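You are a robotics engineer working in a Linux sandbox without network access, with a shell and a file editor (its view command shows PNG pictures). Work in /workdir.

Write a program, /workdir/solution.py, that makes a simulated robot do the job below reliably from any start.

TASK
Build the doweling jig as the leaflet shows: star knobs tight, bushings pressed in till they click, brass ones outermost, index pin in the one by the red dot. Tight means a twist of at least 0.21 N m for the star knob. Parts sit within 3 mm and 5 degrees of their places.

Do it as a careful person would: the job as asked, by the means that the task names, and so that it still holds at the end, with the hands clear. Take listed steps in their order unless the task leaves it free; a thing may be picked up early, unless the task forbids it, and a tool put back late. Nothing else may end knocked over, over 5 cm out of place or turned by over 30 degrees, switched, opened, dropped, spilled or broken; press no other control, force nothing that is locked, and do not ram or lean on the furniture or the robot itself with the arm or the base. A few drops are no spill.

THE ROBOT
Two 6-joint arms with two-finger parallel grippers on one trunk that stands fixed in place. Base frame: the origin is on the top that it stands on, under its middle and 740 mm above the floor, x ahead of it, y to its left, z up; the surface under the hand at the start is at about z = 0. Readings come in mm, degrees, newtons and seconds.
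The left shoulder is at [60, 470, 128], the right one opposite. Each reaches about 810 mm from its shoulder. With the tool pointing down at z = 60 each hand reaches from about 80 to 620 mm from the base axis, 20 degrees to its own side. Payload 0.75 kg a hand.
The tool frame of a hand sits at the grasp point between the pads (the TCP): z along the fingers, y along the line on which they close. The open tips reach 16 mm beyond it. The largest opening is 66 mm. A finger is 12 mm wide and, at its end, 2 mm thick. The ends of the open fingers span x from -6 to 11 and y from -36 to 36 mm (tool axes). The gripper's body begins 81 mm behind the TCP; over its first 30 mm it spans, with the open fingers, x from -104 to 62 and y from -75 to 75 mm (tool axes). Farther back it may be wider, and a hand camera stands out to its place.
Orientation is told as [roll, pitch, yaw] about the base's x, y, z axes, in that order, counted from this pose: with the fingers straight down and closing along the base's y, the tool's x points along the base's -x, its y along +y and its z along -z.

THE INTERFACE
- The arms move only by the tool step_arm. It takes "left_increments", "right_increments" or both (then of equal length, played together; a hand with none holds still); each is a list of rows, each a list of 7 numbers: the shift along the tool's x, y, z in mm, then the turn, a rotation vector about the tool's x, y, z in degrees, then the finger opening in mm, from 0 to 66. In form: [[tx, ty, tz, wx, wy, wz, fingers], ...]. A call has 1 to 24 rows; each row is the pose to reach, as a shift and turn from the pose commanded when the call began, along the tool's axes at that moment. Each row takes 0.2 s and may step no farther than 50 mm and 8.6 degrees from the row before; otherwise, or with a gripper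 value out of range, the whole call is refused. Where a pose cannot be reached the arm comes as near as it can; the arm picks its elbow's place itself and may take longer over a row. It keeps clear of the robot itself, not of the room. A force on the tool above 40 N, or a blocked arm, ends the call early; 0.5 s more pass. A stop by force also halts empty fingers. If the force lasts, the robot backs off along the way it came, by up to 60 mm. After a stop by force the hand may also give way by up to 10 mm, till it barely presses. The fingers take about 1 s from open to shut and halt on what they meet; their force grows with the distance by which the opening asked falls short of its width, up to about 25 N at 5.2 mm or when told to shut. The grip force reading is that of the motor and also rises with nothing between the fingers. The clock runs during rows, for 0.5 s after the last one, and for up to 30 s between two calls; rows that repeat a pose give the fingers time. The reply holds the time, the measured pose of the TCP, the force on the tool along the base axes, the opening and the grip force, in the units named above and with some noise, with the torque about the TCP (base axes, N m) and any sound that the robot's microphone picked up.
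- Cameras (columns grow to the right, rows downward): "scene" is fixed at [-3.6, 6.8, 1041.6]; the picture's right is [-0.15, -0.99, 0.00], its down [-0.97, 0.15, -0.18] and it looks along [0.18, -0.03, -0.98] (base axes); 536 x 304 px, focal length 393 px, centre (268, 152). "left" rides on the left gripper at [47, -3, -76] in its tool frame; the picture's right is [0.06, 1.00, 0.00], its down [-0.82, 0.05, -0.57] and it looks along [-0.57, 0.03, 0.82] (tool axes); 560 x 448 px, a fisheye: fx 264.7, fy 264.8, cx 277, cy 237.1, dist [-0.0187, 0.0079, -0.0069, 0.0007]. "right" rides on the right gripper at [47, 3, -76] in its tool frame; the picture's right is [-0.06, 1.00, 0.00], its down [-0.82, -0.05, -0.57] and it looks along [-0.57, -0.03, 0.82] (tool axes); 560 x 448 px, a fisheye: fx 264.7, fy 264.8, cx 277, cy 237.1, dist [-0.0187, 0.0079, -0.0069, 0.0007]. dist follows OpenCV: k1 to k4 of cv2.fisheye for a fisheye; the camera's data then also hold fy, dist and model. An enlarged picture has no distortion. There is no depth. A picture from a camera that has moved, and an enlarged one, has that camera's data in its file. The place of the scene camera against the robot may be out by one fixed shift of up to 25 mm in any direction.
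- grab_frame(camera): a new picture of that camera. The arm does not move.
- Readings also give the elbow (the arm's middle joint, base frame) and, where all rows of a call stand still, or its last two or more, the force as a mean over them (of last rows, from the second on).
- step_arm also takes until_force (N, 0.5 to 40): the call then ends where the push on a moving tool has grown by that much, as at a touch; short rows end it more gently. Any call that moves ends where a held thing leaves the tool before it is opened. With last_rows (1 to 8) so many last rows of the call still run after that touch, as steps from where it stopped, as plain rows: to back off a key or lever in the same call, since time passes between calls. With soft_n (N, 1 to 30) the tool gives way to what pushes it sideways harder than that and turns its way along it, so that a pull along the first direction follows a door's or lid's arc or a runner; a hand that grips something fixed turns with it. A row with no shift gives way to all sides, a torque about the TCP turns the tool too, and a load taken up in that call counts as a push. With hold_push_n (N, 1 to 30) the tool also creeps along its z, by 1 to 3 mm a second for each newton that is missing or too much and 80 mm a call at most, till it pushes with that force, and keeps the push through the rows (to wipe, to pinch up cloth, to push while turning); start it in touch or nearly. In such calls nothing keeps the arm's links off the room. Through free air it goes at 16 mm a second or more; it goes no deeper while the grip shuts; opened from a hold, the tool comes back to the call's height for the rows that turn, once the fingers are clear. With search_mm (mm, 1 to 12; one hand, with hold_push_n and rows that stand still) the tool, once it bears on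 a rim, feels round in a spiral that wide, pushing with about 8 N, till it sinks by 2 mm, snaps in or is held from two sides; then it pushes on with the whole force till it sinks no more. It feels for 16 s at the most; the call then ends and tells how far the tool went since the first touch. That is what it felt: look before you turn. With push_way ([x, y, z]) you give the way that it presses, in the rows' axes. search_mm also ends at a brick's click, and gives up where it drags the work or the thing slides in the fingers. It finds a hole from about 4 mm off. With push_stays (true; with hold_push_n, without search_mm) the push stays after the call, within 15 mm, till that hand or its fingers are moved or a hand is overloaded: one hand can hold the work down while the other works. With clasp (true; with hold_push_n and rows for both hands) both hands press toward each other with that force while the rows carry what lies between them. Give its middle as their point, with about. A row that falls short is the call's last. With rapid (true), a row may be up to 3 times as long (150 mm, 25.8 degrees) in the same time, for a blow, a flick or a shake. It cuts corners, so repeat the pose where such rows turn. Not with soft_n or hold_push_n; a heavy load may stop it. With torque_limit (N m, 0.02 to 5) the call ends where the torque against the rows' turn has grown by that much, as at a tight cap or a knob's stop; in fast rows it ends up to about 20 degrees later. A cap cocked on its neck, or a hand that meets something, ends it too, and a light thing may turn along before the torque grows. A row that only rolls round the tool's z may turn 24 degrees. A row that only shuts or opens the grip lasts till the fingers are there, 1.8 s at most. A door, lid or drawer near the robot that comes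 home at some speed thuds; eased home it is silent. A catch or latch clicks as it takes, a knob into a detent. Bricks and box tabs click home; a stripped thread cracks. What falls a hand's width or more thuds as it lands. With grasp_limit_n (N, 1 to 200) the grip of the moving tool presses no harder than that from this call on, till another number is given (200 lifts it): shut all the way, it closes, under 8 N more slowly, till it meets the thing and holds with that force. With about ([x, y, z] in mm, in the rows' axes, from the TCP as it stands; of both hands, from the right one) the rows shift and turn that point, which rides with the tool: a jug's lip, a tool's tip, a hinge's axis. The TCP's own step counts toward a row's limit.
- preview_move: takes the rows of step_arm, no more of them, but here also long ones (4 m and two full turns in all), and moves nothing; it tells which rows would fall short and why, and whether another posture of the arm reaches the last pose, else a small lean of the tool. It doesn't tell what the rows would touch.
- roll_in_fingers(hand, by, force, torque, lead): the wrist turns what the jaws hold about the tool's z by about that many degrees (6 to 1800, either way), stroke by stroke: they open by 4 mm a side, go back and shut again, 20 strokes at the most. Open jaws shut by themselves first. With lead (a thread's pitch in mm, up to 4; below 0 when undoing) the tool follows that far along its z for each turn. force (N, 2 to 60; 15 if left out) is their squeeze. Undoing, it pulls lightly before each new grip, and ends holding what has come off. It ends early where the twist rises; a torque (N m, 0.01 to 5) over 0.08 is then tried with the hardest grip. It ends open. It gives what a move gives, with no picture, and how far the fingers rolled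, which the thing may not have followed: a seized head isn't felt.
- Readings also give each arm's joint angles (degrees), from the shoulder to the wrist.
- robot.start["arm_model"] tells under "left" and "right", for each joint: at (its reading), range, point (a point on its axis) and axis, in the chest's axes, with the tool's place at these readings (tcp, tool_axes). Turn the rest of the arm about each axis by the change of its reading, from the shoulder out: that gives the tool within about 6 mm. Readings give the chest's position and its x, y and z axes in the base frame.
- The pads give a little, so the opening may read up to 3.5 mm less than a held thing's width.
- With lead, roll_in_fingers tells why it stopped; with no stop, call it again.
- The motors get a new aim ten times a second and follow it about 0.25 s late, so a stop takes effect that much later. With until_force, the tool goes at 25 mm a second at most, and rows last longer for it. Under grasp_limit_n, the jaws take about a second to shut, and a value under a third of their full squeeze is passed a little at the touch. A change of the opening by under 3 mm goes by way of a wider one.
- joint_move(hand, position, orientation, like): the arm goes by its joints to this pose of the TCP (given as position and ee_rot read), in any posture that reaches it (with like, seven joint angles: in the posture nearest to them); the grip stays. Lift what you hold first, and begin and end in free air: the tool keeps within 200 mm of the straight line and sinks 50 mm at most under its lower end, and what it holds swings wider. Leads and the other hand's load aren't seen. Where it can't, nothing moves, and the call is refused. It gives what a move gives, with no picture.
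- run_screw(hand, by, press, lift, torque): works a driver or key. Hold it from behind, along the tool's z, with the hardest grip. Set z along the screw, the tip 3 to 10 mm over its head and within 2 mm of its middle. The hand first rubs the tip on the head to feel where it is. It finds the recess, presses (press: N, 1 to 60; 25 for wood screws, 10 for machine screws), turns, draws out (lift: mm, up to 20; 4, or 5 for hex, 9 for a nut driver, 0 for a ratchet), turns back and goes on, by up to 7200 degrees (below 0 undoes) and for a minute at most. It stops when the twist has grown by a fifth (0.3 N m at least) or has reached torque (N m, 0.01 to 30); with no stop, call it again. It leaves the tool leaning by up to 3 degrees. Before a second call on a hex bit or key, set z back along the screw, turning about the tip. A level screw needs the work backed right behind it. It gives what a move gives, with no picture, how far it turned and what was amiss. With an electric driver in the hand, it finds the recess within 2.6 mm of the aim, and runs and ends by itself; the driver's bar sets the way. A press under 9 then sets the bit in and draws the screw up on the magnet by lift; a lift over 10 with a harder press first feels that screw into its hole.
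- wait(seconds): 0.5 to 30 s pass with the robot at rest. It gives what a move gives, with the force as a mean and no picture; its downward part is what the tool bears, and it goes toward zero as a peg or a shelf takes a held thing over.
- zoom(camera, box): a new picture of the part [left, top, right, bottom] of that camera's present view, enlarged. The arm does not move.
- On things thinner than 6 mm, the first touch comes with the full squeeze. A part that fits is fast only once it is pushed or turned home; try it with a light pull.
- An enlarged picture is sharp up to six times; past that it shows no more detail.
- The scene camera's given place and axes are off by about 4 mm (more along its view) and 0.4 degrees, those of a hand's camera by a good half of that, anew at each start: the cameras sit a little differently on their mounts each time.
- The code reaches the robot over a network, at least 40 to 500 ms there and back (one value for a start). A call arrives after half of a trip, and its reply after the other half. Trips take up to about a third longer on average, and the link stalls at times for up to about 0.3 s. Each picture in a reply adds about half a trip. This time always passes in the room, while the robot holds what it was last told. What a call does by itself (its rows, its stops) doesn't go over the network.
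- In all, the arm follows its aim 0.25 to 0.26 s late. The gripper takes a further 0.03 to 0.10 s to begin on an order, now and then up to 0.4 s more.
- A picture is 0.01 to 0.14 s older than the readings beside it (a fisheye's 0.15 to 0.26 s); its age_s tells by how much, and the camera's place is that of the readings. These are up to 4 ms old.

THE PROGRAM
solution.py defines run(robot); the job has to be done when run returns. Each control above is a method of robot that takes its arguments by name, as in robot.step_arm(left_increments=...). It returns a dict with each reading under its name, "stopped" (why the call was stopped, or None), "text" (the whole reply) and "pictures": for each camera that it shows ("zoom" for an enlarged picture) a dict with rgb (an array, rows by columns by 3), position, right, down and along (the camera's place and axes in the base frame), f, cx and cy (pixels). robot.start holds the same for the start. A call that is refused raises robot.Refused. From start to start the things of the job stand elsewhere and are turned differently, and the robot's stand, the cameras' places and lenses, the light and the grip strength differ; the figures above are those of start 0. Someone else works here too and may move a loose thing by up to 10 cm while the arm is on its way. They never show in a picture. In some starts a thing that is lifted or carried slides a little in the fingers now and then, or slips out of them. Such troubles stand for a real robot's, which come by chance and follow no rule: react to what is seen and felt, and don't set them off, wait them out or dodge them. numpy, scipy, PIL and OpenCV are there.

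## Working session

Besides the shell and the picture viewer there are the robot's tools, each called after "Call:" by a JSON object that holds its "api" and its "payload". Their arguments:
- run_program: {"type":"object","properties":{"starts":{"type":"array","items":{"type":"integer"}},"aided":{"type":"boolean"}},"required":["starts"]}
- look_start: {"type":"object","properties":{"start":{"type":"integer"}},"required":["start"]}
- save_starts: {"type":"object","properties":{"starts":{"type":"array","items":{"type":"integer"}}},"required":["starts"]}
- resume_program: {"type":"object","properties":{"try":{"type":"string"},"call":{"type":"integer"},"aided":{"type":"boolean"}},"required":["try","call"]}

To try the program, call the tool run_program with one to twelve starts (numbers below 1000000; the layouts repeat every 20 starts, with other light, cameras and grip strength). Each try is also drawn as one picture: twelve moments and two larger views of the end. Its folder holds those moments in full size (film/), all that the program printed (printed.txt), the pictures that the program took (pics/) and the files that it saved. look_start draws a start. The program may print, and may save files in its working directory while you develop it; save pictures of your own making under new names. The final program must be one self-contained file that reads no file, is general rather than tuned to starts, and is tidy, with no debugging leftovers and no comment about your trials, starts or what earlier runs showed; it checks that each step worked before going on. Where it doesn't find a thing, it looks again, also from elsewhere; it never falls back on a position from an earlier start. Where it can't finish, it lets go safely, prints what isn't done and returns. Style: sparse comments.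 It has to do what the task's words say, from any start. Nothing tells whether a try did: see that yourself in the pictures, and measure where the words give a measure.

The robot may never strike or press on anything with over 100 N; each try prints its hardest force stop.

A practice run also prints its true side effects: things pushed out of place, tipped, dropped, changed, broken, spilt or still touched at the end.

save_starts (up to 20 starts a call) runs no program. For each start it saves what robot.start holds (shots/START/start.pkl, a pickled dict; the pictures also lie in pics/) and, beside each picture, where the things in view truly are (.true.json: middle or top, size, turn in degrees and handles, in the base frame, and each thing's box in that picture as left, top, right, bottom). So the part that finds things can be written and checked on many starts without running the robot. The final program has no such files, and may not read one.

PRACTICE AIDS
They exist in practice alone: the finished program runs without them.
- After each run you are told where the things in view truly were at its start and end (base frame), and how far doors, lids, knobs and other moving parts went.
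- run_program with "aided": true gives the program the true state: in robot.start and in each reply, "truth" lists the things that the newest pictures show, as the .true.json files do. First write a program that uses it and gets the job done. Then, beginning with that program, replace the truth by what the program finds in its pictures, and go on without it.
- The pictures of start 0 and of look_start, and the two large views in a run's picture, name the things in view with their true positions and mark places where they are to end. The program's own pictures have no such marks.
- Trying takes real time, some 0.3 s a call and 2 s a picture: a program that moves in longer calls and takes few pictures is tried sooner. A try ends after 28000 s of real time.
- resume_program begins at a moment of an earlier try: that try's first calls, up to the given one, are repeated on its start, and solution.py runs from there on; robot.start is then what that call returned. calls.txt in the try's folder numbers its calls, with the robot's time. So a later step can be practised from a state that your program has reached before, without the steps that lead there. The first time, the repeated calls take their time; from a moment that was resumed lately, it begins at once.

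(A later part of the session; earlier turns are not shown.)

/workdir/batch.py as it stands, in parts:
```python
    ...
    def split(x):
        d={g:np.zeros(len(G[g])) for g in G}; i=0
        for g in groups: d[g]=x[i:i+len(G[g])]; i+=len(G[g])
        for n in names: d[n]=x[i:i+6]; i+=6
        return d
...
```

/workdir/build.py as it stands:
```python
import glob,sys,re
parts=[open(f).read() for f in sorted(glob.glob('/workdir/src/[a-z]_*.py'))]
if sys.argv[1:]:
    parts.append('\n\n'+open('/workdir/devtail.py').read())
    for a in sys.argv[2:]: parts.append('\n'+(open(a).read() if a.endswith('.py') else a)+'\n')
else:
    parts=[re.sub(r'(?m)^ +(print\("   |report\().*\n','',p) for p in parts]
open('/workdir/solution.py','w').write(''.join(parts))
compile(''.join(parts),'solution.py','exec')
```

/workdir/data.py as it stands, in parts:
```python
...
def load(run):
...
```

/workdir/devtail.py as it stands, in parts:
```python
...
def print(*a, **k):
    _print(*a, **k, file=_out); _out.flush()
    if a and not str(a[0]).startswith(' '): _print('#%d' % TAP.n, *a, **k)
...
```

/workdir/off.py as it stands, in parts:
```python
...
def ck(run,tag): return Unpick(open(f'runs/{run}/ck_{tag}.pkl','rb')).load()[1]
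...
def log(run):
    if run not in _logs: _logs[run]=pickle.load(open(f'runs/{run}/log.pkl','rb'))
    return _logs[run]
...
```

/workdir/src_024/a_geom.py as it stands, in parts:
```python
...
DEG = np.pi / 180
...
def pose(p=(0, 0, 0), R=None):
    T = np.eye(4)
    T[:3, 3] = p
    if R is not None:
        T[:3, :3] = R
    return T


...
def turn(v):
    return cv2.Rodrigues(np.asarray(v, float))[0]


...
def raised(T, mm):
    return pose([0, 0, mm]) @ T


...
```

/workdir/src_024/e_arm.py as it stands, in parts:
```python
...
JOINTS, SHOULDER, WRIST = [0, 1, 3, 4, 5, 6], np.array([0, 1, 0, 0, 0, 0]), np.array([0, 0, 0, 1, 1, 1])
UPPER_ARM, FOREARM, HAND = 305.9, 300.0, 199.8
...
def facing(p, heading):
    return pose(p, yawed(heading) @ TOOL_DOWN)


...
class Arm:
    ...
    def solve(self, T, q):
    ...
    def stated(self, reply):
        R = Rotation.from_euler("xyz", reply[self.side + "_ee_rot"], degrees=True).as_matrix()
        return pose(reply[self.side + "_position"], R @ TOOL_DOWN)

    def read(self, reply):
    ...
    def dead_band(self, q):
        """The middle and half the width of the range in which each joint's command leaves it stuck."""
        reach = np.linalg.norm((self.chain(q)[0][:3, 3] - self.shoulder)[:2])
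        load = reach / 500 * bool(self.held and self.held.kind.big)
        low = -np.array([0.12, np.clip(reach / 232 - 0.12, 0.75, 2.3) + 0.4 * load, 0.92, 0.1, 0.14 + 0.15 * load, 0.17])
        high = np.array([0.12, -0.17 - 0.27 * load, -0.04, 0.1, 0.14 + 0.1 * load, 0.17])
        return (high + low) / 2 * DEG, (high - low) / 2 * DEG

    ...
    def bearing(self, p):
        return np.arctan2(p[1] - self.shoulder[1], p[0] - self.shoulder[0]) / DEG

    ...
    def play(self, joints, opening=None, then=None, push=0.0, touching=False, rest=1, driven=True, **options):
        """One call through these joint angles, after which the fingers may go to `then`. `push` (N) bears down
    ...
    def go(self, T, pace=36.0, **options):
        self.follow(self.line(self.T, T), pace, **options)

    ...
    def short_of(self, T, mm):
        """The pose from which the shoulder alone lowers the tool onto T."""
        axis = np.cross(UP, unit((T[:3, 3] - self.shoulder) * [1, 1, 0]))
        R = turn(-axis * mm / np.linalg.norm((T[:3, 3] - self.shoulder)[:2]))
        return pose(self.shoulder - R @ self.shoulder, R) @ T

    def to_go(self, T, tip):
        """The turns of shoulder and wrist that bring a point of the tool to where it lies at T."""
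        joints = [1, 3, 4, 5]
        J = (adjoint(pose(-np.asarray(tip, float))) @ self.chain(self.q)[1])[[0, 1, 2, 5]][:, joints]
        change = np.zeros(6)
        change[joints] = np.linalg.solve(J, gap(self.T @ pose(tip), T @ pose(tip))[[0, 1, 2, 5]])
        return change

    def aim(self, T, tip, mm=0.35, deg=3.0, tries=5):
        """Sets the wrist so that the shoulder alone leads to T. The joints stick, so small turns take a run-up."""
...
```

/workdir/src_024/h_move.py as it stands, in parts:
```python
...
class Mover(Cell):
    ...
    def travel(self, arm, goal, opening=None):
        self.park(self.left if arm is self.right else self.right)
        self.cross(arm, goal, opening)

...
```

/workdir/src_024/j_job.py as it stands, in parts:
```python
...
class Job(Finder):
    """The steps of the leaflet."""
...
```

View /workdir/view/a.png

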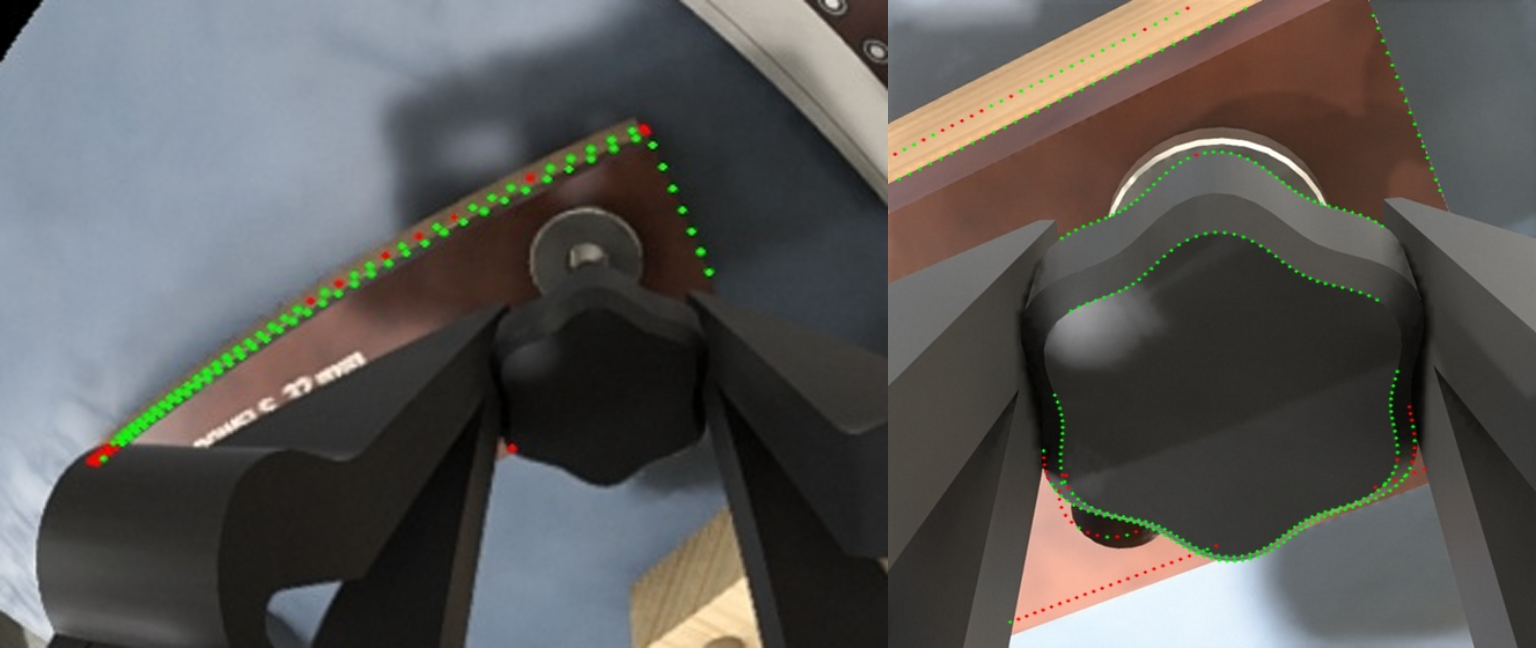

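```bash
cd /workdir && cat > cqr.py <<'E'
"""row-wise commanded joints: cqr.py run side a b"""
import sys,pickle,numpy as np,glob
from off import *
run,side,a,b=sys.argv[1],sys.argv[2],int(sys.argv[3]),int(sys.argv[4])
job=ck(run,sorted(glob.glob(f'runs/{run}/ck_*.pkl'))[0].split('ck_')[1][:-4]); arm=getattr(job,side)
L=pickle.load(open(f'runs/{run}/log.pkl','rb'))
C=arm.stated(L[0][2]); q0=None
np.set_printoptions(precision=2,suppress=True,linewidth=200)
for i,(n,k,e) in enumerate(L):
    if 'left_position' not in e: continue
    q=arm.solve(arm.stated(e),np.array(e[side+'_joint angles'])[JOINTS]*DEG)
    if n=='step_arm' and side+'_increments' in k:
        R=np.array(k[side+'_increments']); Q=np.array([arm.solve(C@pose(r[:3],turn(r[3:6]*DEG)),q) for r in R])
        C=C@pose(R[-1][:3],turn(R[-1][3:6]*DEG))
        if e['stopped']: C=arm.stated(e)
        if a<=i<=b:
            print(i,'t',e['t'],'dq',(q-q0)/DEG,'M',e[side+'_moment'],'F',e[side+'_contact_force'])
            for j in (3,4): print('      j%d cmd-q0'%j,(Q[:,j]-q0[j])/DEG)
    q0=q
E
python cqr.py 024_start163 right 152 159; python cqr.py 024_start165 right 178 184; sed -n 1,128p src/b_shapes.py
```

```text
152 t 281.4 dq [-0.12  0.68  1.94  0.07 -3.13 -0.12] M [-0.31, 0.01, -0.01] F [1.1, 1.4, 3.9]
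      j3 cmd-q0 [0.78 0.82 0.87 0.89 0.89 0.89]
      j4 cmd-q0 [-0.93 -1.99 -3.04 -3.56 -3.56 -3.56]
154 t 283.4 dq [ 0.01  0.01  0.   -0.05  0.12  0.02] M [-0.24, 0.09, -0.04] F [-2.4, -3.3, -1.3]
      j3 cmd-q0 [0.68 0.68 0.68 0.69 0.69]
      j4 cmd-q0 [ 0.48  0.2  -0.15 -0.5  -0.5 ]
155 t 285.0 dq [ 0.03  0.02 -0.06 -0.14  0.    0.05] M [-0.3, 0.05, 0.02] F [-2.1, -2.8, -1.5]
      j3 cmd-q0 [0.68 0.68 0.68 0.69 0.69]
      j4 cmd-q0 [ 0.33  0.05 -0.3  -0.65 -0.65]
156 t 286.6 dq [-0.02  0.02 -0.07 -0.04 -0.27 -0.1 ] M [-0.26, 0.08, 0.01] F [0.2, -0.1, 0.1]
      j3 cmd-q0 [0.68 0.68 0.69 0.69 0.69]
      j4 cmd-q0 [ 0.37  0.09 -0.26 -0.61 -0.61]
157 t 288.2 dq [-0.03 -0.05  0.05 -0.04 -0.31 -0.  ] M [0.18, -0.21, 0.07] F [6.7, 9.3, 0.0]
      j3 cmd-q0 [0.05 0.25 0.6  0.95 0.95]
      j4 cmd-q0 [-0.97 -0.69 -0.34  0.01  0.01]
158 t 289.8 dq [ 0.03  0.03 -0.1  -0.14  0.26  0.04] M [0.09, -0.21, 0.01] F [4.8, 6.3, 0.0]
      j3 cmd-q0 [0.19 0.39 0.74 1.09 1.09]
      j4 cmd-q0 [-0.69 -0.41 -0.06  0.29  0.29]
159 t 291.4 dq [-0.05  0.67 -0.01  0.13 -0.17 -0.05] M [0.21, -0.05, -0.01] F [-5.8, -10.2, 4.5]
      j3 cmd-q0 [0.76 0.76 0.76 0.76 0.76]
      j4 cmd-q0 [-0.23 -0.23 -0.23 -0.23 -0.23]
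178 t 339.6 dq [-0.04  0.01 -0.8   0.09  0.76 -0.04] M [0.26, -0.12, -0.01] F [0.6, 0.7, -7.4]
      j3 cmd-q0 [0.46 0.57 0.62 0.62]
      j4 cmd-q0 [0.17 0.41 0.52 0.52]
179 t 341.1 dq [ 0.01 -0.07  0.25 -0.   -0.19  0.2 ] M [-0.28, 0.03, 0.03] F [2.1, 6.0, 1.6]
      j3 cmd-q0 [-0.37 -0.17  0.18  0.53  0.53]
      j4 cmd-q0 [ 0.57  0.29 -0.06 -0.41 -0.41]
180 t 342.7 dq [ 0.02  0.02 -0.14 -0.07 -0.29  0.03] M [-0.29, 0.04, 0.01] F [0.9, 0.2, -0.5]
      j3 cmd-q0 [-0.38 -0.18  0.17  0.52  0.52]
      j4 cmd-q0 [ 0.46  0.18 -0.17 -0.52 -0.52]
181 t 344.3 dq [ 0.01 -0.01 -0.23 -0.1   0.27  0.04] M [0.26, -0.23, 0.0] F [-1.5, -3.4, -2.2]
      j3 cmd-q0 [-0.32 -0.12  0.23  0.58  0.58]
      j4 cmd-q0 [-0.76 -0.48 -0.13  0.22  0.22]
182 t 345.9 dq [-0.03 -0.03  0.19  0.05 -0.29 -0.05] M [0.16, -0.19, 0.02] F [2.9, 3.9, -0.7]
      j3 cmd-q0 [-0.2  -0.    0.35  0.7   0.7 ]
      j4 cmd-q0 [-0.77 -0.49 -0.14  0.21  0.21]
183 t 347.5 dq [ 0.01 -0.   -0.14 -0.07  0.49  0.04] M [0.23, -0.23, 0.04] F [-3.2, -7.0, -3.4]
      j3 cmd-q0 [-0.19  0.01  0.36  0.71  0.71]
      j4 cmd-q0 [-0.68 -0.4  -0.05  0.3   0.3 ]
184 t 349.3 dq [ 0.05  1.11 -0.17  0.    0.05  0.05] M [0.1, -0.1, 0.02] F [-5.9, -12.1, 4.0]
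      j3 cmd-q0 [0.41 0.41 0.41 0.41 0.41 0.41]
      j4 cmd-q0 [-0.1 -0.1 -0.1 -0.1 -0.1 -0.1]


# ---------------------------------------------------------------- shapes

class Shape:
    """Edges to look for and solids that hide them or stand in the way, in a part's own frame."""

    def __init__(self):
        self.lines, self.loops, self.barrels = [], [], []
        self.boxes, self.drums = [], []

    def solid(self, lo, hi, at=np.eye(4)):
        self.boxes.append((np.array(lo, float), np.array(hi, float), inv(at)))
        return self

    def box(self, lx, ly, z0, z1):
        corners = [(-lx / 2, -ly / 2), (lx / 2, -ly / 2), (lx / 2, ly / 2), (-lx / 2, ly / 2)]
        for a, b in zip(corners, corners[1:] + corners[:1]):
            self.lines += [((*a, z1), (*b, z1)), ((*a, z0), (*b, z0)), ((*a, z0), (*a, z1))]
        return self.solid((*corners[0], z0), (*corners[2], z1))

    def drum(self, x, y, r, z0, z1):
        self.drums.append((np.array([x, y], float), r, z0, z1))
        return self

    def rim(self, x, y, z, r, lobes=0.0, smooth=False):
        """A level ring; a smooth one shows only where it is the outline."""
        self.loops.append((np.array([x, y, z], float), r, lobes, smooth))
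        return self

    def lathe(self, x, y, profile, smooth=()):
        """A turned part, given as (radius, height) from its foot up."""
        for r, z in profile:
            self.rim(x, y, z, r, smooth=z in smooth)
        for (r0, z0), (r1, z1) in zip(profile, profile[1:]):
            if z1 > z0:
                self.drum(x, y, min(r0, r1), z0, z1)
            if r0 == r1:
                self.barrels.append((np.array([x, y], float), r0, z0, z1))
        return self

    def edges(self, eye, step):
        """Points and tangents about `step` mm apart, as seen from `eye`."""
        lines = list(self.lines)
        for c, r, z0, z1 in self.barrels:
            d = eye[:2] - c
            if np.linalg.norm(d) > r > step / 5:
                half = np.arccos(r / np.linalg.norm(d))
                for a in np.arctan2(d[1], d[0]) + np.array([-half, half]):
                    p = c + r * np.array([np.cos(a), np.sin(a)])
                    lines.append(((*p, z0), (*p, z1)))
        X, T = [np.zeros((0, 3))], [np.zeros((0, 3))]
        for a, b in lines:
            a, b = np.array(a, float), np.array(b, float)
            n = max(1, int(np.linalg.norm(b - a) / step))
            X.append(a + (np.arange(n)[:, None] + 0.5) / n * (b - a))
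            T.append(np.tile(unit(b - a), (n, 1)))
        for c, r, lobes, smooth in self.loops:
            a = np.linspace(0, 2 * np.pi, max(int(14 * min(r / step, 1)), int(2 * np.pi * r / step)), endpoint=False)
            a = a[:len(a) * (len(a) > 5)]
            if smooth:
                a = a[np.c_[np.cos(a), np.sin(a)] @ (eye - c)[:2] < r]
            out, along = np.c_[np.cos(a), np.sin(a), 0 * a], np.c_[-np.sin(a), np.cos(a), 0 * a]
            radius = (r + lobes * np.cos(6 * a))[:, None]
            X.append(c + radius * out)
            T.append(unit(radius * along - (6 * lobes * np.sin(6 * a))[:, None] * out))
        return np.vstack(X), np.vstack(T)

    def cloud(self):
        """Points that mark out the shape."""
        rims = [c + r * yawed(a)[0] for c, r, _, _ in self.loops for a in range(0, 360, 60 if r > 7 else 120)]
        feet = [(*c, z0) for c, _, z0, _ in self.drums]
        edges = [p for a, b in self.lines for p in np.linspace(a, b, int(np.linalg.norm(np.subtract(a, b)) / 22) + 1)]
        return np.array(rims + feet + edges)

    def hides(self, eye, X, slack=0.15):
        """Which of the points X lie behind this shape's solids."""
        d = X - eye + 1e-9
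        hidden = np.zeros(len(X), bool)
        for lo, hi, T in self.boxes:
            t0, t1 = ((side - apply(T, eye)) / (d @ T[:3, :3].T) for side in (lo + slack, hi - slack))
            enter, leave = np.minimum(t0, t1).max(1), np.maximum(t0, t1).min(1)
            hidden |= (enter < leave) & (enter < 1) & (leave > 0)
        for c, r, z0, z1 in self.drums:
            o = eye[:2] - c
            a, b = (d[:, :2] ** 2).sum(1), d[:, :2] @ o
            root = np.sqrt(np.maximum(b * b - a * (o @ o - (r - slack) ** 2), 0))
            t0, t1 = (z0 + slack - eye[2]) / d[:, 2], (z1 - slack - eye[2]) / d[:, 2]
            enter = np.maximum((-b - root) / a, np.minimum(t0, t1))
            leave = np.minimum((-b + root) / a, np.maximum(t0, t1))
            hidden |= (enter < leave) & (enter < 1) & (leave > 0)
        return hidden

    def distance(self, X):
        """How far the points X lie outside the solids."""
        beyond = [np.maximum(lo - apply(T, X), apply(T, X) - hi) for lo, hi, T in self.boxes]
        beyond += [np.stack([np.linalg.norm(X[..., :2] - c, axis=-1) - r,
                             np.maximum(z0 - X[..., 2], X[..., 2] - z1)], -1) for c, r, z0, z1 in self.drums]
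        return np.min([np.linalg.norm(np.maximum(b, 0), axis=-1) + np.minimum(b.max(-1), 0) for b in beyond], 0)


# A part's frame sits in the middle of its top face (the fence's: of its wood).
FENCE_H, STUD_H, STUD_X = 30.0, 22.5, 108.0
PLATE_H, STUD_Y, SEAT_Y, DOT_X = 12.0, 11.0, -16.5, -100.0
STEEL_X, BRASS_X = (-16.0, 16.0, -48.0, 48.0), (80.0, -80.0)
HEAD_H, PIN_HEAD_H, PIN_STANDS, PITCH = 9.0, 18.0, 16.7, 1.25
STAND_H, PEGS_X, PEG_H = 10.0, (-25.0, 25.0), 16.0
POCKETS = list(product((-75.0, -25.0, 25.0, 75.0), (-26.0, 26.0)))
TIP_Z, TIP_X, OPEN = 16.0, (9.1, -0.9), 66.0


@dataclass(eq=False)
class Kind:
    """A sort of part. It looks the same every `period` degrees (0: round), is gripped `depth` below its top,
    has to be drawn `draw` out of its store and meets its seat `entry` above its final place, with the fingers
    at most `lean` off its axis. Once fallen, it may lie at `tilts` or stick in a thing, standing out by `stows`,
    and counts as found where a share `plain` of its edges shows."""
    name: str
    shape: Shape
    height: float
    period: float = 0.0
    width: float = 0.0
    depth: float = 0.0
    draw: float = 8.0
    entry: float = 0.0
    offset: float = 3.5
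    sunk: float = 0.0
    lean: float = 45.0
```

```bash
cd /workdir && cat > x_aim.py <<'E'
def resid(arm, T, tip):
    c = arm.to_go(T, tip); return np.array([c[3], c[4]]) * (HAND + tip[2])
def aimA(arm, T, tip, rec):
    for k in range(6):
        if arm.aim(T, tip, 0.3, 3, tries=1) and False: break
        rec.append(resid(arm, T, tip))
def aimB(arm, T, tip, rec, gain=0.6):
    extra = arm.__dict__.setdefault('extra', np.zeros(6))
    for k in range(6):
        change = arm.to_go(T, tip) * WRIST
        change *= abs(change) > np.r_[np.full(5, 0.3 / (HAND + tip[2])), 3 * DEG]
        if change.any():
            q, back = arm.q, np.sign(change) * np.maximum(0.7 * DEG - abs(change), 0)
            lead = np.sign(change) * extra
            arm.play([q - back] * 2 * bool(back.any()) + [q + (change - back) / 2, q + change + lead])
            extra += gain * np.sign(change) * (q + change - arm.q)
            crept = (arm.q - q) * (1 - WRIST)
            arm.command = arm.command + 0.7 * (abs(crept) > 0.15 * DEG) * (crept + np.sign(crept) * arm.dead_band(q)[1])
        rec.append(resid(arm, T, tip))
def aimC(amp, n):
    def f(arm, T, tip, rec):
        for k in range(4):
            change = arm.to_go(T, tip) * WRIST
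            if (abs(change[3:5]) > 0.3 / (HAND + tip[2])).any():
                q = arm.q + change
                arm.play([q + np.eye(6)[5] * amp * DEG * s for s in [1, -1] * n] + [q], driven=False, touching=True)
                arm.command = arm.q + arm.dead_band(arm.q)[0]
            rec.append(resid(arm, T, tip))
    return f
def aimD(arm, T, tip, rec):
    """no run-up: creep up in the needed direction"""
    extra = np.zeros(6)
    for k in range(6):
        change = arm.to_go(T, tip) * WRIST
        change *= abs(change) > np.r_[np.full(5, 0.3 / (HAND + tip[2])), 3 * DEG]
        if change.any():
            q = arm.q
            extra *= (np.sign(extra) == np.sign(change))
            arm.play([q + change + extra], touching=True)
            extra += 0.12 * DEG * np.sign(change) * (abs(arm.q - q) < 0.5 * abs(change))
        rec.append(resid(arm, T, tip))
def aimE(arm, T, tip, rec):
    """decaying oscillation of the wrist joints about the goal"""
    for k in range(4):
        change = arm.to_go(T, tip) * WRIST
        if (abs(change[3:5]) > 0.3 / (HAND + tip[2])).any():
            q = arm.q + change; w = np.array([0, 0, 0, 1, 1, 0]) * DEG
            arm.play([q + w * a for a in (0.9, -0.75, 0.6, -0.48, 0.37, -0.28, 0.2, -0.12, 0)], driven=False, touching=True)
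            arm.command = arm.command + 0.8 * (arm.q - q) * (w > 0)
        rec.append(resid(arm, T, tip))
def _run(robot):
    job = Job(robot); rng = np.random.default_rng(1); out = {}
    S = dict(A=aimA, B=aimB, C4=aimC(4, 2), C10=aimC(10, 3), D=aimD, E=aimE)
    tip = np.array([0, 0, 24.0])
    for arm, spots in ((job.right, [(300, -30, -150), (150, 40, 20), (230, -90, 90)]), (job.left, [(300, 20, 0), (140, 60, 60)])):
        for x, y, roll in spots:
            for name, f in S.items():
                for rep in range(2):
                    p = np.array([x, y, 125.0]); T = facing(p, arm.bearing(p) + roll)
                    job.travel(arm, raised(T, 20)) if name == 'A' and rep == 0 else arm.go(raised(T, 20), 12)
                    arm.go(arm.short_of(T, 7), 12, rest=2)
                    rec = [resid(arm, T, tip)]; n = TAP.n
                    f(arm, T, tip, rec)
                    out.setdefault(name, []).append((np.array(rec), TAP.n - n))
    pickle.dump(out, open('aim.pkl', 'wb'))
E
python build.py dev x_aim.py
```

```text
(no output)
```

Call:
{"api": "run_program", "payload": {"starts": [163,165,162,173,161,178], "aided": true}}

```text
start 163: the program ran to its end; ended at 67 s after 40 calls; force stops 0; side effects: none; picture: runs/025_start163/film.png
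truly, at the start (base frame, mm): beech jig fence middle [365.0, -60.0, 26.0], turned -118.0 degrees; drilled jig plate middle [215.0, 305.0, 13.0], turned 168.0 degrees; index pin middle [408.0, -250.0, 24.0], turned -15.0 degrees; thick washer middle [240.0, 205.0, 24.0], turned -90.0 degrees; thick washer middle [240.0, 155.0, 24.0], turned -90.0 degrees; brass drill bushing middle [304.0, -297.0, 35.0], turned -83.0 degrees; steel drill bushing middle [253.0, -303.0, 35.0], turned -83.0 degrees; steel drill bushing middle [272.0, -452.0, 35.0], turned -83.0 degrees; steel drill bushing middle [311.0, -346.0, 35.0], turned -83.0 degrees; steel drill bushing middle [265.0, -402.0, 35.0], turned -83.0 degrees; brass drill bushing middle [259.0, -353.0, 35.0], turned -83.0 degrees; star knob middle [197.0, -183.0, 12.0], turned -149.0 degrees; star knob middle [113.0, -275.0, 12.0], turned 84.0 degrees; small primed panel middle [390.0, 650.0, 78.0], turned -90.0 degrees; bushing block middle [288.0, -374.0, 18.0], turned -83.0 degrees; small primed panel middle [320.0, 650.0, 78.0], turned -90.0 degrees
truly, at the end (base frame, mm): beech jig fence middle [365.0, -60.0, 26.0], turned -118.0 degrees; drilled jig plate middle [215.0, 305.0, 13.0], turned 168.0 degrees; index pin middle [408.0, -250.0, 24.0], turned -15.0 degrees; thick washer middle [240.0, 205.0, 24.0], turned -90.0 degrees; thick washer middle [240.0, 155.0, 24.0], turned -90.0 degrees; brass drill bushing middle [304.0, -297.0, 35.0], turned -83.0 degrees; steel drill bushing middle [253.0, -303.0, 35.0], turned -83.0 degrees; steel drill bushing middle [272.0, -452.0, 35.0], turned -83.0 degrees; steel drill bushing middle [311.0, -346.0, 35.0], turned -83.0 degrees; steel drill bushing middle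 [265.0, -402.0, 35.0], turned -83.0 degrees; brass drill bushing middle [259.0, -353.0, 35.0], turned -83.0 degrees; star knob middle [197.0, -183.0, 12.0], turned -149.0 degrees; star knob middle [113.0, -275.0, 12.0], turned 84.0 degrees; small primed panel middle [320.0, 650.0, 78.0], turned -90.0 degrees; small primed panel middle [390.0, 650.0, 78.0], turned -90.0 degrees; leaflet middle [584.0, -129.0, 133.0], turned -83.0 degrees
#40 sim 67 s real 54 s cpu 1 s

start 165: the program ran to its end; ended at 69 s after 41 calls; force stops 0; side effects: none; picture: runs/025_start165/film.png
truly, at the start (base frame, mm): beech jig fence middle [231.0, 58.0, 26.0], turned -124.0 degrees; drilled jig plate middle [230.0, 376.0, 16.0], turned 75.0 degrees; index pin middle [321.0, -201.0, 24.0], turned -150.0 degrees; thick washer middle [140.0, 305.0, 24.0], turned -90.0 degrees; thick washer middle [140.0, 255.0, 24.0], turned -90.0 degrees; brass drill bushing middle [243.0, -171.0, 35.0], turned -93.0 degrees; steel drill bushing middle [191.0, -169.0, 35.0], turned -93.0 degrees; steel drill bushing middle [183.0, -318.0, 35.0], turned -93.0 degrees; steel drill bushing middle [240.0, -221.0, 35.0], turned -93.0 degrees; steel drill bushing middle [186.0, -269.0, 35.0], turned -93.0 degrees; brass drill bushing middle [188.0, -219.0, 35.0], turned -93.0 degrees; star knob middle [104.0, -121.0, 12.0], turned 19.0 degrees; star knob middle [3.0, -192.0, 12.0], turned 54.0 degrees; leaflet middle [457.0, 87.0, 133.0], turned -95.0 degrees; bushing block middle [213.0, -245.0, 18.0], turned -93.0 degrees
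truly, at the end (base frame, mm): beech jig fence middle [231.0, 58.0, 26.0], turned -124.0 degrees; drilled jig plate middle [230.0, 376.0, 16.0], turned 75.0 degrees; index pin middle [321.0, -201.0, 24.0], turned -150.0 degrees; thick washer middle [140.0, 305.0, 24.0], turned -90.0 degrees; thick washer middle [140.0, 255.0, 24.0], turned -90.0 degrees; brass drill bushing middle [243.0, -171.0, 35.0], turned -93.0 degrees; steel drill bushing middle [191.0, -169.0, 35.0], turned -93.0 degrees; steel drill bushing middle [183.0, -318.0, 35.0], turned -93.0 degrees; steel drill bushing middle [240.0, -221.0, 35.0], turned -93.0 degrees; steel drill bushing middle [186.0, -269.0, 35.0], turned -93.0 degrees; brass drill bushing middle [188.0, -219.0, 35.0], turned -93.0 degrees; star knob middle [104.0, -121.0, 12.0], turned 19.0 degrees; star knob middle [3.0, -192.0, 12.0], turned 54.0 degrees; leaflet middle [457.0, 87.0, 133.0], turned -95.0 degrees; bushing block middle [213.0, -245.0, 18.0], turned -93.0 degrees; small primed panel middle [289.0, 750.0, 78.0], turned -90.0 degrees
#41 sim 69 s real 57 s cpu 1 s

start 162: the program ran to its end; ended at 84 s after 43 calls; force stops 0; side effects: none; picture: runs/025_start162/film.png
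truly, at the start (base frame, mm): beech jig fence middle [272.0, 52.0, 26.0], turned -89.0 degrees; drilled jig plate middle [365.0, 222.0, 14.0], turned -100.0 degrees; index pin middle [434.0, -247.0, 24.0], turned 72.0 degrees; thick washer middle [240.0, 305.0, 24.0], turned -90.0 degrees; thick washer middle [240.0, 255.0, 24.0], turned -90.0 degrees; brass drill bushing middle [302.0, -167.0, 35.0], turned -88.0 degrees; steel drill bushing middle [250.0, -169.0, 35.0], turned -88.0 degrees; steel drill bushing middle [256.0, -319.0, 35.0], turned -88.0 degrees; steel drill bushing middle [304.0, -217.0, 35.0], turned -88.0 degrees; steel drill bushing middle [254.0, -269.0, 35.0], turned -88.0 degrees; brass drill bushing middle [252.0, -219.0, 35.0], turned -88.0 degrees; star knob middle [190.0, -95.0, 12.0], turned -148.0 degrees; star knob middle [50.0, -180.0, 12.0], turned -82.0 degrees; bushing block middle [279.0, -243.0, 18.0], turned -88.0 degrees; leaflet middle [560.0, 102.0, 133.0], turned -88.0 degrees
truly, at the end (base frame, mm): beech jig fence middle [272.0, 52.0, 26.0], turned -89.0 degrees; drilled jig plate middle [365.0, 222.0, 14.0], turned -100.0 degrees; index pin middle [434.0, -247.0, 24.0], turned 72.0 degrees; thick washer middle [240.0, 305.0, 24.0], turned -90.0 degrees; thick washer middle [240.0, 255.0, 24.0], turned -90.0 degrees; brass drill bushing middle [302.0, -167.0, 35.0], turned -88.0 degrees; steel drill bushing middle [250.0, -169.0, 35.0], turned -88.0 degrees; steel drill bushing middle [256.0, -319.0, 35.0], turned -88.0 degrees; steel drill bushing middle [304.0, -217.0, 35.0], turned -88.0 degrees; steel drill bushing middle [254.0, -269.0, 35.0], turned -88.0 degrees; brass drill bushing middle [252.0, -219.0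, 35.0], turned -88.0 degrees; star knob middle [190.0, -95.0, 12.0], turned -148.0 degrees; star knob middle [50.0, -180.0, 12.0], turned -82.0 degrees; bushing block middle [279.0, -243.0, 18.0], turned -88.0 degrees; leaflet middle [560.0, 102.0, 133.0], turned -88.0 degrees; small primed panel middle [320.0, 750.0, 78.0], turned -90.0 degrees
#43 sim 83 s real 65 s cpu 1 s

start 173: the program ran to its end; ended at 72 s after 42 calls; force stops 0; side effects: none; picture: runs/025_start173/film.png
truly, at the start (base frame, mm): beech jig fence middle [145.0, -3.0, 26.0], turned -98.0 degrees; drilled jig plate middle [254.0, 283.0, 16.0], turned 73.0 degrees; index pin middle [301.0, -276.0, 29.0], turned -98.0 degrees; thick washer middle [140.0, 205.0, 24.0], turned -90.0 degrees; thick washer middle [140.0, 155.0, 24.0], turned -90.0 degrees; brass drill bushing middle [314.0, -177.0, 35.0], turned -98.0 degrees; steel drill bushing middle [263.0, -170.0, 35.0], turned -98.0 degrees; steel drill bushing middle [243.0, -319.0, 35.0], turned -98.0 degrees; steel drill bushing middle [307.0, -226.0, 35.0], turned -98.0 degrees; steel drill bushing middle [249.0, -269.0, 35.0], turned -98.0 degrees; brass drill bushing middle [256.0, -220.0, 35.0], turned -98.0 degrees; star knob middle [64.0, -197.0, 12.0], turned -82.0 degrees; star knob middle [172.0, -236.0, 12.0], turned -6.0 degrees; leaflet middle [473.0, 26.0, 133.0], turned -85.0 degrees; bushing block middle [278.0, -248.0, 18.0], turned -98.0 degrees
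truly, at the end (base frame, mm): beech jig fence middle [145.0, -3.0, 26.0], turned -98.0 degrees; drilled jig plate middle [254.0, 283.0, 16.0], turned 73.0 degrees; index pin middle [301.0, -276.0, 29.0], turned -98.0 degrees; thick washer middle [140.0, 205.0, 24.0], turned -90.0 degrees; thick washer middle [140.0, 155.0, 24.0], turned -90.0 degrees; brass drill bushing middle [314.0, -177.0, 35.0], turned -98.0 degrees; steel drill bushing middle [263.0, -170.0, 35.0], turned -98.0 degrees; steel drill bushing middle [243.0, -319.0, 35.0], turned -98.0 degrees; steel drill bushing middle [307.0, -226.0, 35.0], turned -98.0 degrees; steel drill bushing middle [249.0, -269.0, 35.0], turned -98.0 degrees; brass drill bushing middle [256.0, -220.0, 35.0], turned -98.0 degrees; star knob middle [64.0, -197.0, 12.0], turned -82.0 degrees; star knob middle [172.0, -236.0, 12.0], turned -6.0 degrees; leaflet middle [473.0, 26.0, 133.0], turned -85.0 degrees; bushing block middle [278.0, -248.0, 18.0], turned -98.0 degrees; small primed panel middle [289.0, 650.0, 78.0], turned -90.0 degrees
#42 sim 71 s real 58 s cpu 1 s

start 161: the program ran to its end; ended at 82 s after 47 calls; force stops 0; side effects: none; picture: runs/025_start161/film.png
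truly, at the start (base frame, mm): beech jig fence middle [224.0, 8.0, 26.0], turned -134.0 degrees; drilled jig plate middle [245.0, 460.0, 13.0], turned -87.0 degrees; index pin middle [348.0, -311.0, 29.0], turned -109.0 degrees; thick washer middle [140.0, 305.0, 24.0], turned -90.0 degrees; thick washer middle [140.0, 255.0, 24.0], turned -90.0 degrees; brass drill bushing middle [381.0, -217.0, 35.0], turned -109.0 degrees; steel drill bushing middle [332.0, -200.0, 35.0], turned -109.0 degrees; steel drill bushing middle [282.0, -341.0, 35.0], turned -109.0 degrees; steel drill bushing middle [365.0, -264.0, 35.0], turned -109.0 degrees; steel drill bushing middle [299.0, -294.0, 35.0], turned -109.0 degrees; brass drill bushing middle [316.0, -247.0, 35.0], turned -109.0 degrees; star knob middle [194.0, -163.0, 12.0], turned -126.0 degrees; star knob middle [57.0, -155.0, 12.0], turned -31.0 degrees; leaflet middle [488.0, 97.0, 133.0], turned -97.0 degrees; bushing block middle [332.0, -279.0, 18.0], turned -109.0 degrees
truly, at the end (base frame, mm): beech jig fence middle [224.0, 8.0, 26.0], turned -134.0 degrees; drilled jig plate middle [245.0, 460.0, 13.0], turned -87.0 degrees; index pin middle [348.0, -311.0, 29.0], turned -109.0 degrees; thick washer middle [140.0, 305.0, 24.0], turned -90.0 degrees; thick washer middle [140.0, 255.0, 24.0], turned -90.0 degrees; brass drill bushing middle [381.0, -217.0, 35.0], turned -109.0 degrees; steel drill bushing middle [332.0, -200.0, 35.0], turned -109.0 degrees; steel drill bushing middle [282.0, -341.0, 35.0], turned -109.0 degrees; steel drill bushing middle [365.0, -264.0, 35.0], turned -109.0 degrees; steel drill bushing middle [299.0, -294.0, 35.0], turned -109.0 degrees; brass drill bushing middle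 [316.0, -247.0, 35.0], turned -109.0 degrees; star knob middle [194.0, -163.0, 12.0], turned -126.0 degrees; star knob middle [57.0, -155.0, 12.0], turned -31.0 degrees; leaflet middle [488.0, 97.0, 133.0], turned -97.0 degrees; bushing block middle [332.0, -279.0, 18.0], turned -109.0 degrees; small primed panel middle [289.0, 750.0, 78.0], turned -90.0 degrees
#47 sim 82 s real 68 s cpu 1 s

start 178: the program ran to its end; ended at 62 s after 37 calls; force stops 0; side effects: none; picture: runs/025_start178/film.png
truly, at the start (base frame, mm): beech jig fence middle [259.0, -19.0, 26.0], turned -117.0 degrees; drilled jig plate middle [274.0, 311.0, 15.0], turned -73.0 degrees; index pin middle [322.0, -179.0, 24.0], turned 81.0 degrees; thick washer middle [140.0, 255.0, 24.0], turned -90.0 degrees; brass drill bushing middle [238.0, -197.0, 35.0], turned -90.0 degrees; steel drill bushing middle [186.0, -197.0, 35.0], turned -90.0 degrees; steel drill bushing middle [185.0, -347.0, 35.0], turned -90.0 degrees; steel drill bushing middle [238.0, -247.0, 35.0], turned -90.0 degrees; steel drill bushing middle [186.0, -297.0, 35.0], turned -90.0 degrees; brass drill bushing middle [186.0, -247.0, 35.0], turned -90.0 degrees; star knob middle [4.0, -187.0, 12.0], turned -19.0 degrees; star knob middle [105.0, -336.0, 12.0], turned -82.0 degrees; small primed panel middle [290.0, 750.0, 78.0], turned -90.0 degrees; bushing block middle [212.0, -272.0, 18.0], turned -90.0 degrees; small primed panel middle [220.0, 750.0, 78.0], turned -90.0 degrees; leaflet middle [519.0, 820.0, 133.0], turned -90.0 degrees
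truly, at the end (base frame, mm): beech jig fence middle [259.0, -19.0, 26.0], turned -117.0 degrees; drilled jig plate middle [274.0, 311.0, 15.0], turned -73.0 degrees; index pin middle [322.0, -179.0, 24.0], turned 81.0 degrees; thick washer middle [140.0, 255.0, 24.0], turned -90.0 degrees; brass drill bushing middle [238.0, -197.0, 35.0], turned -90.0 degrees; steel drill bushing middle [186.0, -197.0, 35.0], turned -90.0 degrees; steel drill bushing middle [185.0, -347.0, 35.0], turned -90.0 degrees; steel drill bushing middle [238.0, -247.0, 35.0], turned -90.0 degrees; steel drill bushing middle [186.0, -297.0, 35.0], turned -90.0 degrees; brass drill bushing middle [186.0, -247.0, 35.0], turned -90.0 degrees; star knob middle [4.0, -187.0, 12.0], turned -19.0 degrees; star knob middle [105.0, -336.0, 12.0], turned -82.0 degrees; leaflet middle [489.0, 9.0, 133.0], turned -85.0 degrees; bushing block middle [212.0, -272.0, 18.0], turned -90.0 degrees; small primed panel middle [290.0, 750.0, 78.0], turned -90.0 degrees; small primed panel middle [220.0, 750.0, 78.0], turned -90.0 degrees
#37 sim 62 s real 52 s cpu 1 s
```

```bash
cd /workdir && tail -8 runs/025_start163/detail.txt | cut -c1-200
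```

```text
    reply = self.send(rows + [[*rows[-1][:6], self.asked]] * rest, q + lag + bear, options)
  File "solution.py", line 817, in send
    reply = self.cell.call("step_arm", **{self.side + "_increments": np.array(rows).tolist()}, **options)
  File "solution.py", line 987, in call
    raise Trouble(f"{name} was refused: {refusal}") from refusal
<run_path>.Trouble: step_arm was refused: row 1 steps farther than a row can; nothing moved

sim 67 s real 54 s cpu 1 s
```

```bash
cd /workdir && python - <<'E'
s=open('x_aim.py').read()
s=s.replace("for s in [1, -1] * n]","for s in n]").replace("C4=aimC(4, 2), C10=aimC(10, 3)","C4=aimC(4, [1, -1, 1, -1]), C8=aimC(7.5, [1, 2, 3, 2, 1])")
s=s.replace("[(300, -30, -150), (150, 40, 20), (230, -90, 90)]","[(300, -30, -135), (150, 40, 20), (230, -90, 90)]")
open('x_aim.py','w').write(s)
E
python build.py dev x_aim.py
```

```text
(no output)
```

Call:
{"api": "run_program", "payload": {"starts": [163,165,162,173], "aided": true}}

```text
start 163: the program ran to its end; ended at 525 s after 311 calls; force stops 0; side effects: none; picture: runs/026_start163/film.png
truly, at the start (base frame, mm): beech jig fence middle [365.0, -60.0, 26.0], turned -118.0 degrees; drilled jig plate middle [215.0, 305.0, 13.0], turned 168.0 degrees; index pin middle [408.0, -250.0, 24.0], turned -15.0 degrees; thick washer middle [240.0, 205.0, 24.0], turned -90.0 degrees; thick washer middle [240.0, 155.0, 24.0], turned -90.0 degrees; brass drill bushing middle [304.0, -297.0, 35.0], turned -83.0 degrees; steel drill bushing middle [253.0, -303.0, 35.0], turned -83.0 degrees; steel drill bushing middle [272.0, -452.0, 35.0], turned -83.0 degrees; steel drill bushing middle [311.0, -346.0, 35.0], turned -83.0 degrees; steel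 drill bushing middle [265.0, -402.0, 35.0], turned -83.0 degrees; brass drill bushing middle [259.0, -353.0, 35.0], turned -83.0 degrees; star knob middle [197.0, -183.0, 12.0], turned -149.0 degrees; star knob middle [113.0, -275.0, 12.0], turned 84.0 degrees; small primed panel middle [390.0, 650.0, 78.0], turned -90.0 degrees; bushing block middle [288.0, -374.0, 18.0], turned -83.0 degrees; small primed panel middle [320.0, 650.0, 78.0], turned -90.0 degrees
truly, at the end (base frame, mm): beech jig fence middle [365.0, -60.0, 26.0], turned -118.0 degrees; drilled jig plate middle [215.0, 305.0, 13.0], turned 168.0 degrees; index pin middle [408.0, -250.0, 24.0], turned -15.0 degrees; thick washer middle [240.0, 205.0, 24.0], turned -90.0 degrees; thick washer middle [240.0, 155.0, 24.0], turned -90.0 degrees; brass drill bushing middle [304.0, -297.0, 35.0], turned -83.0 degrees; steel drill bushing middle [253.0, -303.0, 35.0], turned -83.0 degrees; steel drill bushing middle [272.0, -452.0, 35.0], turned -83.0 degrees; steel drill bushing middle [311.0, -346.0, 35.0], turned -83.0 degrees; steel drill bushing middle [265.0, -402.0, 35.0], turned -83.0 degrees; brass drill bushing middle [259.0, -353.0, 35.0], turned -83.0 degrees; star knob middle [197.0, -183.0, 12.0], turned -149.0 degrees; star knob middle [113.0, -275.0, 12.0], turned 84.0 degrees; bushing block middle [288.0, -374.0, 18.0], turned -83.0 degrees; leaflet middle [584.0, -129.0, 133.0], turned -83.0 degrees
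#311 sim 525 s real 401 s cpu 4 s

start 165: the program ran to its end; ended at 569 s after 334 calls; force stops 0; side effects: none; picture: runs/026_start165/film.png
truly, at the start (base frame, mm): beech jig fence middle [231.0, 58.0, 26.0], turned -124.0 degrees; drilled jig plate middle [230.0, 376.0, 16.0], turned 75.0 degrees; index pin middle [321.0, -201.0, 24.0], turned -150.0 degrees; thick washer middle [140.0, 305.0, 24.0], turned -90.0 degrees; thick washer middle [140.0, 255.0, 24.0], turned -90.0 degrees; brass drill bushing middle [243.0, -171.0, 35.0], turned -93.0 degrees; steel drill bushing middle [191.0, -169.0, 35.0], turned -93.0 degrees; steel drill bushing middle [183.0, -318.0, 35.0], turned -93.0 degrees; steel drill bushing middle [240.0, -221.0, 35.0], turned -93.0 degrees; steel drill bushing middle [186.0, -269.0, 35.0], turned -93.0 degrees; brass drill bushing middle [188.0, -219.0, 35.0], turned -93.0 degrees; star knob middle [104.0, -121.0, 12.0], turned 19.0 degrees; star knob middle [3.0, -192.0, 12.0], turned 54.0 degrees; leaflet middle [457.0, 87.0, 133.0], turned -95.0 degrees; bushing block middle [213.0, -245.0, 18.0], turned -93.0 degrees
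truly, at the end (base frame, mm): beech jig fence middle [231.0, 58.0, 26.0], turned -124.0 degrees; drilled jig plate middle [230.0, 376.0, 16.0], turned 75.0 degrees; index pin middle [321.0, -201.0, 24.0], turned -150.0 degrees; thick washer middle [140.0, 305.0, 24.0], turned -90.0 degrees; thick washer middle [140.0, 255.0, 24.0], turned -90.0 degrees; brass drill bushing middle [243.0, -171.0, 35.0], turned -93.0 degrees; steel drill bushing middle [191.0, -169.0, 35.0], turned -93.0 degrees; steel drill bushing middle [183.0, -318.0, 35.0], turned -93.0 degrees; steel drill bushing middle [240.0, -221.0, 35.0], turned -93.0 degrees; steel drill bushing middle [186.0, -269.0, 35.0], turned -93.0 degrees; brass drill bushing middle [188.0, -219.0, 35.0], turned -93.0 degrees; star knob middle [104.0, -121.0, 12.0], turned 19.0 degrees; star knob middle [3.0, -192.0, 12.0], turned 54.0 degrees; bushing block middle [213.0, -245.0, 18.0], turned -93.0 degrees; leaflet middle [457.0, 87.0, 133.0], turned -95.0 degrees
#334 sim 568 s real 442 s cpu 4 s

start 162: the program ran to its end; ended at 642 s after 312 calls; force stops 0; side effects: none; picture: runs/026_start162/film.png
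truly, at the start (base frame, mm): beech jig fence middle [272.0, 52.0, 26.0], turned -89.0 degrees; drilled jig plate middle [365.0, 222.0, 14.0], turned -100.0 degrees; index pin middle [434.0, -247.0, 24.0], turned 72.0 degrees; thick washer middle [240.0, 305.0, 24.0], turned -90.0 degrees; thick washer middle [240.0, 255.0, 24.0], turned -90.0 degrees; brass drill bushing middle [302.0, -167.0, 35.0], turned -88.0 degrees; steel drill bushing middle [250.0, -169.0, 35.0], turned -88.0 degrees; steel drill bushing middle [256.0, -319.0, 35.0], turned -88.0 degrees; steel drill bushing middle [304.0, -217.0, 35.0], turned -88.0 degrees; steel drill bushing middle [254.0, -269.0, 35.0], turned -88.0 degrees; brass drill bushing middle [252.0, -219.0, 35.0], turned -88.0 degrees; star knob middle [190.0, -95.0, 12.0], turned -148.0 degrees; star knob middle [50.0, -180.0, 12.0], turned -82.0 degrees; bushing block middle [279.0, -243.0, 18.0], turned -88.0 degrees; leaflet middle [560.0, 102.0, 133.0], turned -88.0 degrees
truly, at the end (base frame, mm): beech jig fence middle [272.0, 52.0, 26.0], turned -89.0 degrees; drilled jig plate middle [365.0, 222.0, 14.0], turned -100.0 degrees; index pin middle [434.0, -247.0, 24.0], turned 72.0 degrees; thick washer middle [240.0, 305.0, 24.0], turned -90.0 degrees; thick washer middle [240.0, 255.0, 24.0], turned -90.0 degrees; brass drill bushing middle [302.0, -167.0, 35.0], turned -88.0 degrees; steel drill bushing middle [250.0, -169.0, 35.0], turned -88.0 degrees; steel drill bushing middle [256.0, -319.0, 35.0], turned -88.0 degrees; steel drill bushing middle [304.0, -217.0, 35.0], turned -88.0 degrees; steel drill bushing middle [254.0, -269.0, 35.0], turned -88.0 degrees; brass drill bushing middle [252.0, -219.0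, 35.0], turned -88.0 degrees; star knob middle [190.0, -95.0, 12.0], turned -148.0 degrees; star knob middle [50.0, -180.0, 12.0], turned -82.0 degrees; bushing block middle [279.0, -243.0, 18.0], turned -88.0 degrees; leaflet middle [560.0, 102.0, 133.0], turned -88.0 degrees
#312 sim 642 s real 471 s cpu 4 s

start 173: the program ran to its end; ended at 581 s after 335 calls; force stops 0; side effects: none; picture: runs/026_start173/film.png
truly, at the start (base frame, mm): beech jig fence middle [145.0, -3.0, 26.0], turned -98.0 degrees; drilled jig plate middle [254.0, 283.0, 16.0], turned 73.0 degrees; index pin middle [301.0, -276.0, 29.0], turned -98.0 degrees; thick washer middle [140.0, 205.0, 24.0], turned -90.0 degrees; thick washer middle [140.0, 155.0, 24.0], turned -90.0 degrees; brass drill bushing middle [314.0, -177.0, 35.0], turned -98.0 degrees; steel drill bushing middle [263.0, -170.0, 35.0], turned -98.0 degrees; steel drill bushing middle [243.0, -319.0, 35.0], turned -98.0 degrees; steel drill bushing middle [307.0, -226.0, 35.0], turned -98.0 degrees; steel drill bushing middle [249.0, -269.0, 35.0], turned -98.0 degrees; brass drill bushing middle [256.0, -220.0, 35.0], turned -98.0 degrees; star knob middle [64.0, -197.0, 12.0], turned -82.0 degrees; star knob middle [172.0, -236.0, 12.0], turned -6.0 degrees; leaflet middle [473.0, 26.0, 133.0], turned -85.0 degrees; bushing block middle [278.0, -248.0, 18.0], turned -98.0 degrees
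truly, at the end (base frame, mm): beech jig fence middle [145.0, -3.0, 26.0], turned -98.0 degrees; drilled jig plate middle [254.0, 283.0, 16.0], turned 73.0 degrees; index pin middle [301.0, -276.0, 29.0], turned -98.0 degrees; thick washer middle [140.0, 205.0, 24.0], turned -90.0 degrees; thick washer middle [140.0, 155.0, 24.0], turned -90.0 degrees; brass drill bushing middle [314.0, -177.0, 35.0], turned -98.0 degrees; steel drill bushing middle [263.0, -170.0, 35.0], turned -98.0 degrees; steel drill bushing middle [243.0, -319.0, 35.0], turned -98.0 degrees; steel drill bushing middle [307.0, -226.0, 35.0], turned -98.0 degrees; steel drill bushing middle [249.0, -269.0, 35.0], turned -98.0 degrees; brass drill bushing middle [256.0, -220.0, 35.0], turned -98.0 degrees; star knob middle [64.0, -197.0, 12.0], turned -82.0 degrees; star knob middle [172.0, -236.0, 12.0], turned -6.0 degrees; bushing block middle [278.0, -248.0, 18.0], turned -98.0 degrees; leaflet middle [473.0, 26.0, 133.0], turned -85.0 degrees
#335 sim 580 s real 450 s cpu 4 s
```

```bash
cd /workdir && cat > an_aim.py <<'E'
import pickle,glob,sys,numpy as np
np.set_printoptions(precision=2,suppress=True,linewidth=200)
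R={}
for f in sorted(glob.glob(f'runs/{sys.argv[1]}_start*/aim.pkl')):
    for k,v in pickle.load(open(f,'rb')).items(): R.setdefault(k,[]).extend(v)
for k,v in R.items():
    A=np.array([r for r,n in v]); e=np.linalg.norm(A,axis=2)
    print(k,'calls %.1f'%np.mean([n for r,n in v]),'\n   med',np.median(e,0),'\n   p90',np.percentile(e,90,axis=0),'\n   max',e.max(0), ' rms j3,j4 last',np.sqrt((A[:,-1]**2).mean(0)))
E
python an_aim.py 026
```

```text
A calls 4.9 
   med [1.16 1.   0.92 0.8  0.93 0.82 0.48] 
   p90 [1.73 1.83 1.72 1.65 1.9  1.91 1.42] 
   max [3.61 2.83 2.19 2.07 3.04 2.77 2.21]  rms j3,j4 last [0.34 0.84]
B calls 3.9 
   med [0.77 0.69 0.63 0.45 0.41 0.33 0.34] 
   p90 [2.41 1.49 2.04 1.39 1.54 1.52 1.35] 
   max [3.61 3.26 2.66 2.46 2.84 2.16 3.22]  rms j3,j4 last [0.44 0.73]
C4 calls 2.7 
   med [0.82 0.49 0.43 0.34 0.32] 
   p90 [1.34 1.1  1.08 1.07 0.98] 
   max [1.78 2.11 1.64 1.68 1.75]  rms j3,j4 last [0.27 0.53]
C8 calls 2.5 
   med [0.7  0.5  0.46 0.31 0.26] 
   p90 [1.3  0.91 0.78 0.9  0.61] 
   max [1.98 1.84 1.31 1.26 1.59]  rms j3,j4 last [0.23 0.42]
D calls 3.3 
   med [0.63 0.62 0.43 0.34 0.32 0.29 0.29] 
   p90 [1.09 0.98 0.9  1.08 1.04 1.17 0.98] 
   max [1.65 1.5  1.14 1.62 1.71 2.3  1.49]  rms j3,j4 last [0.28 0.5 ]
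E calls 2.6 
   med [0.95 0.51 0.5  0.32 0.28] 
   p90 [1.8  0.96 1.24 1.01 0.88] 
   max [2.71 1.53 1.93 2.35 1.39]  rms j3,j4 last [0.34 0.39]
```

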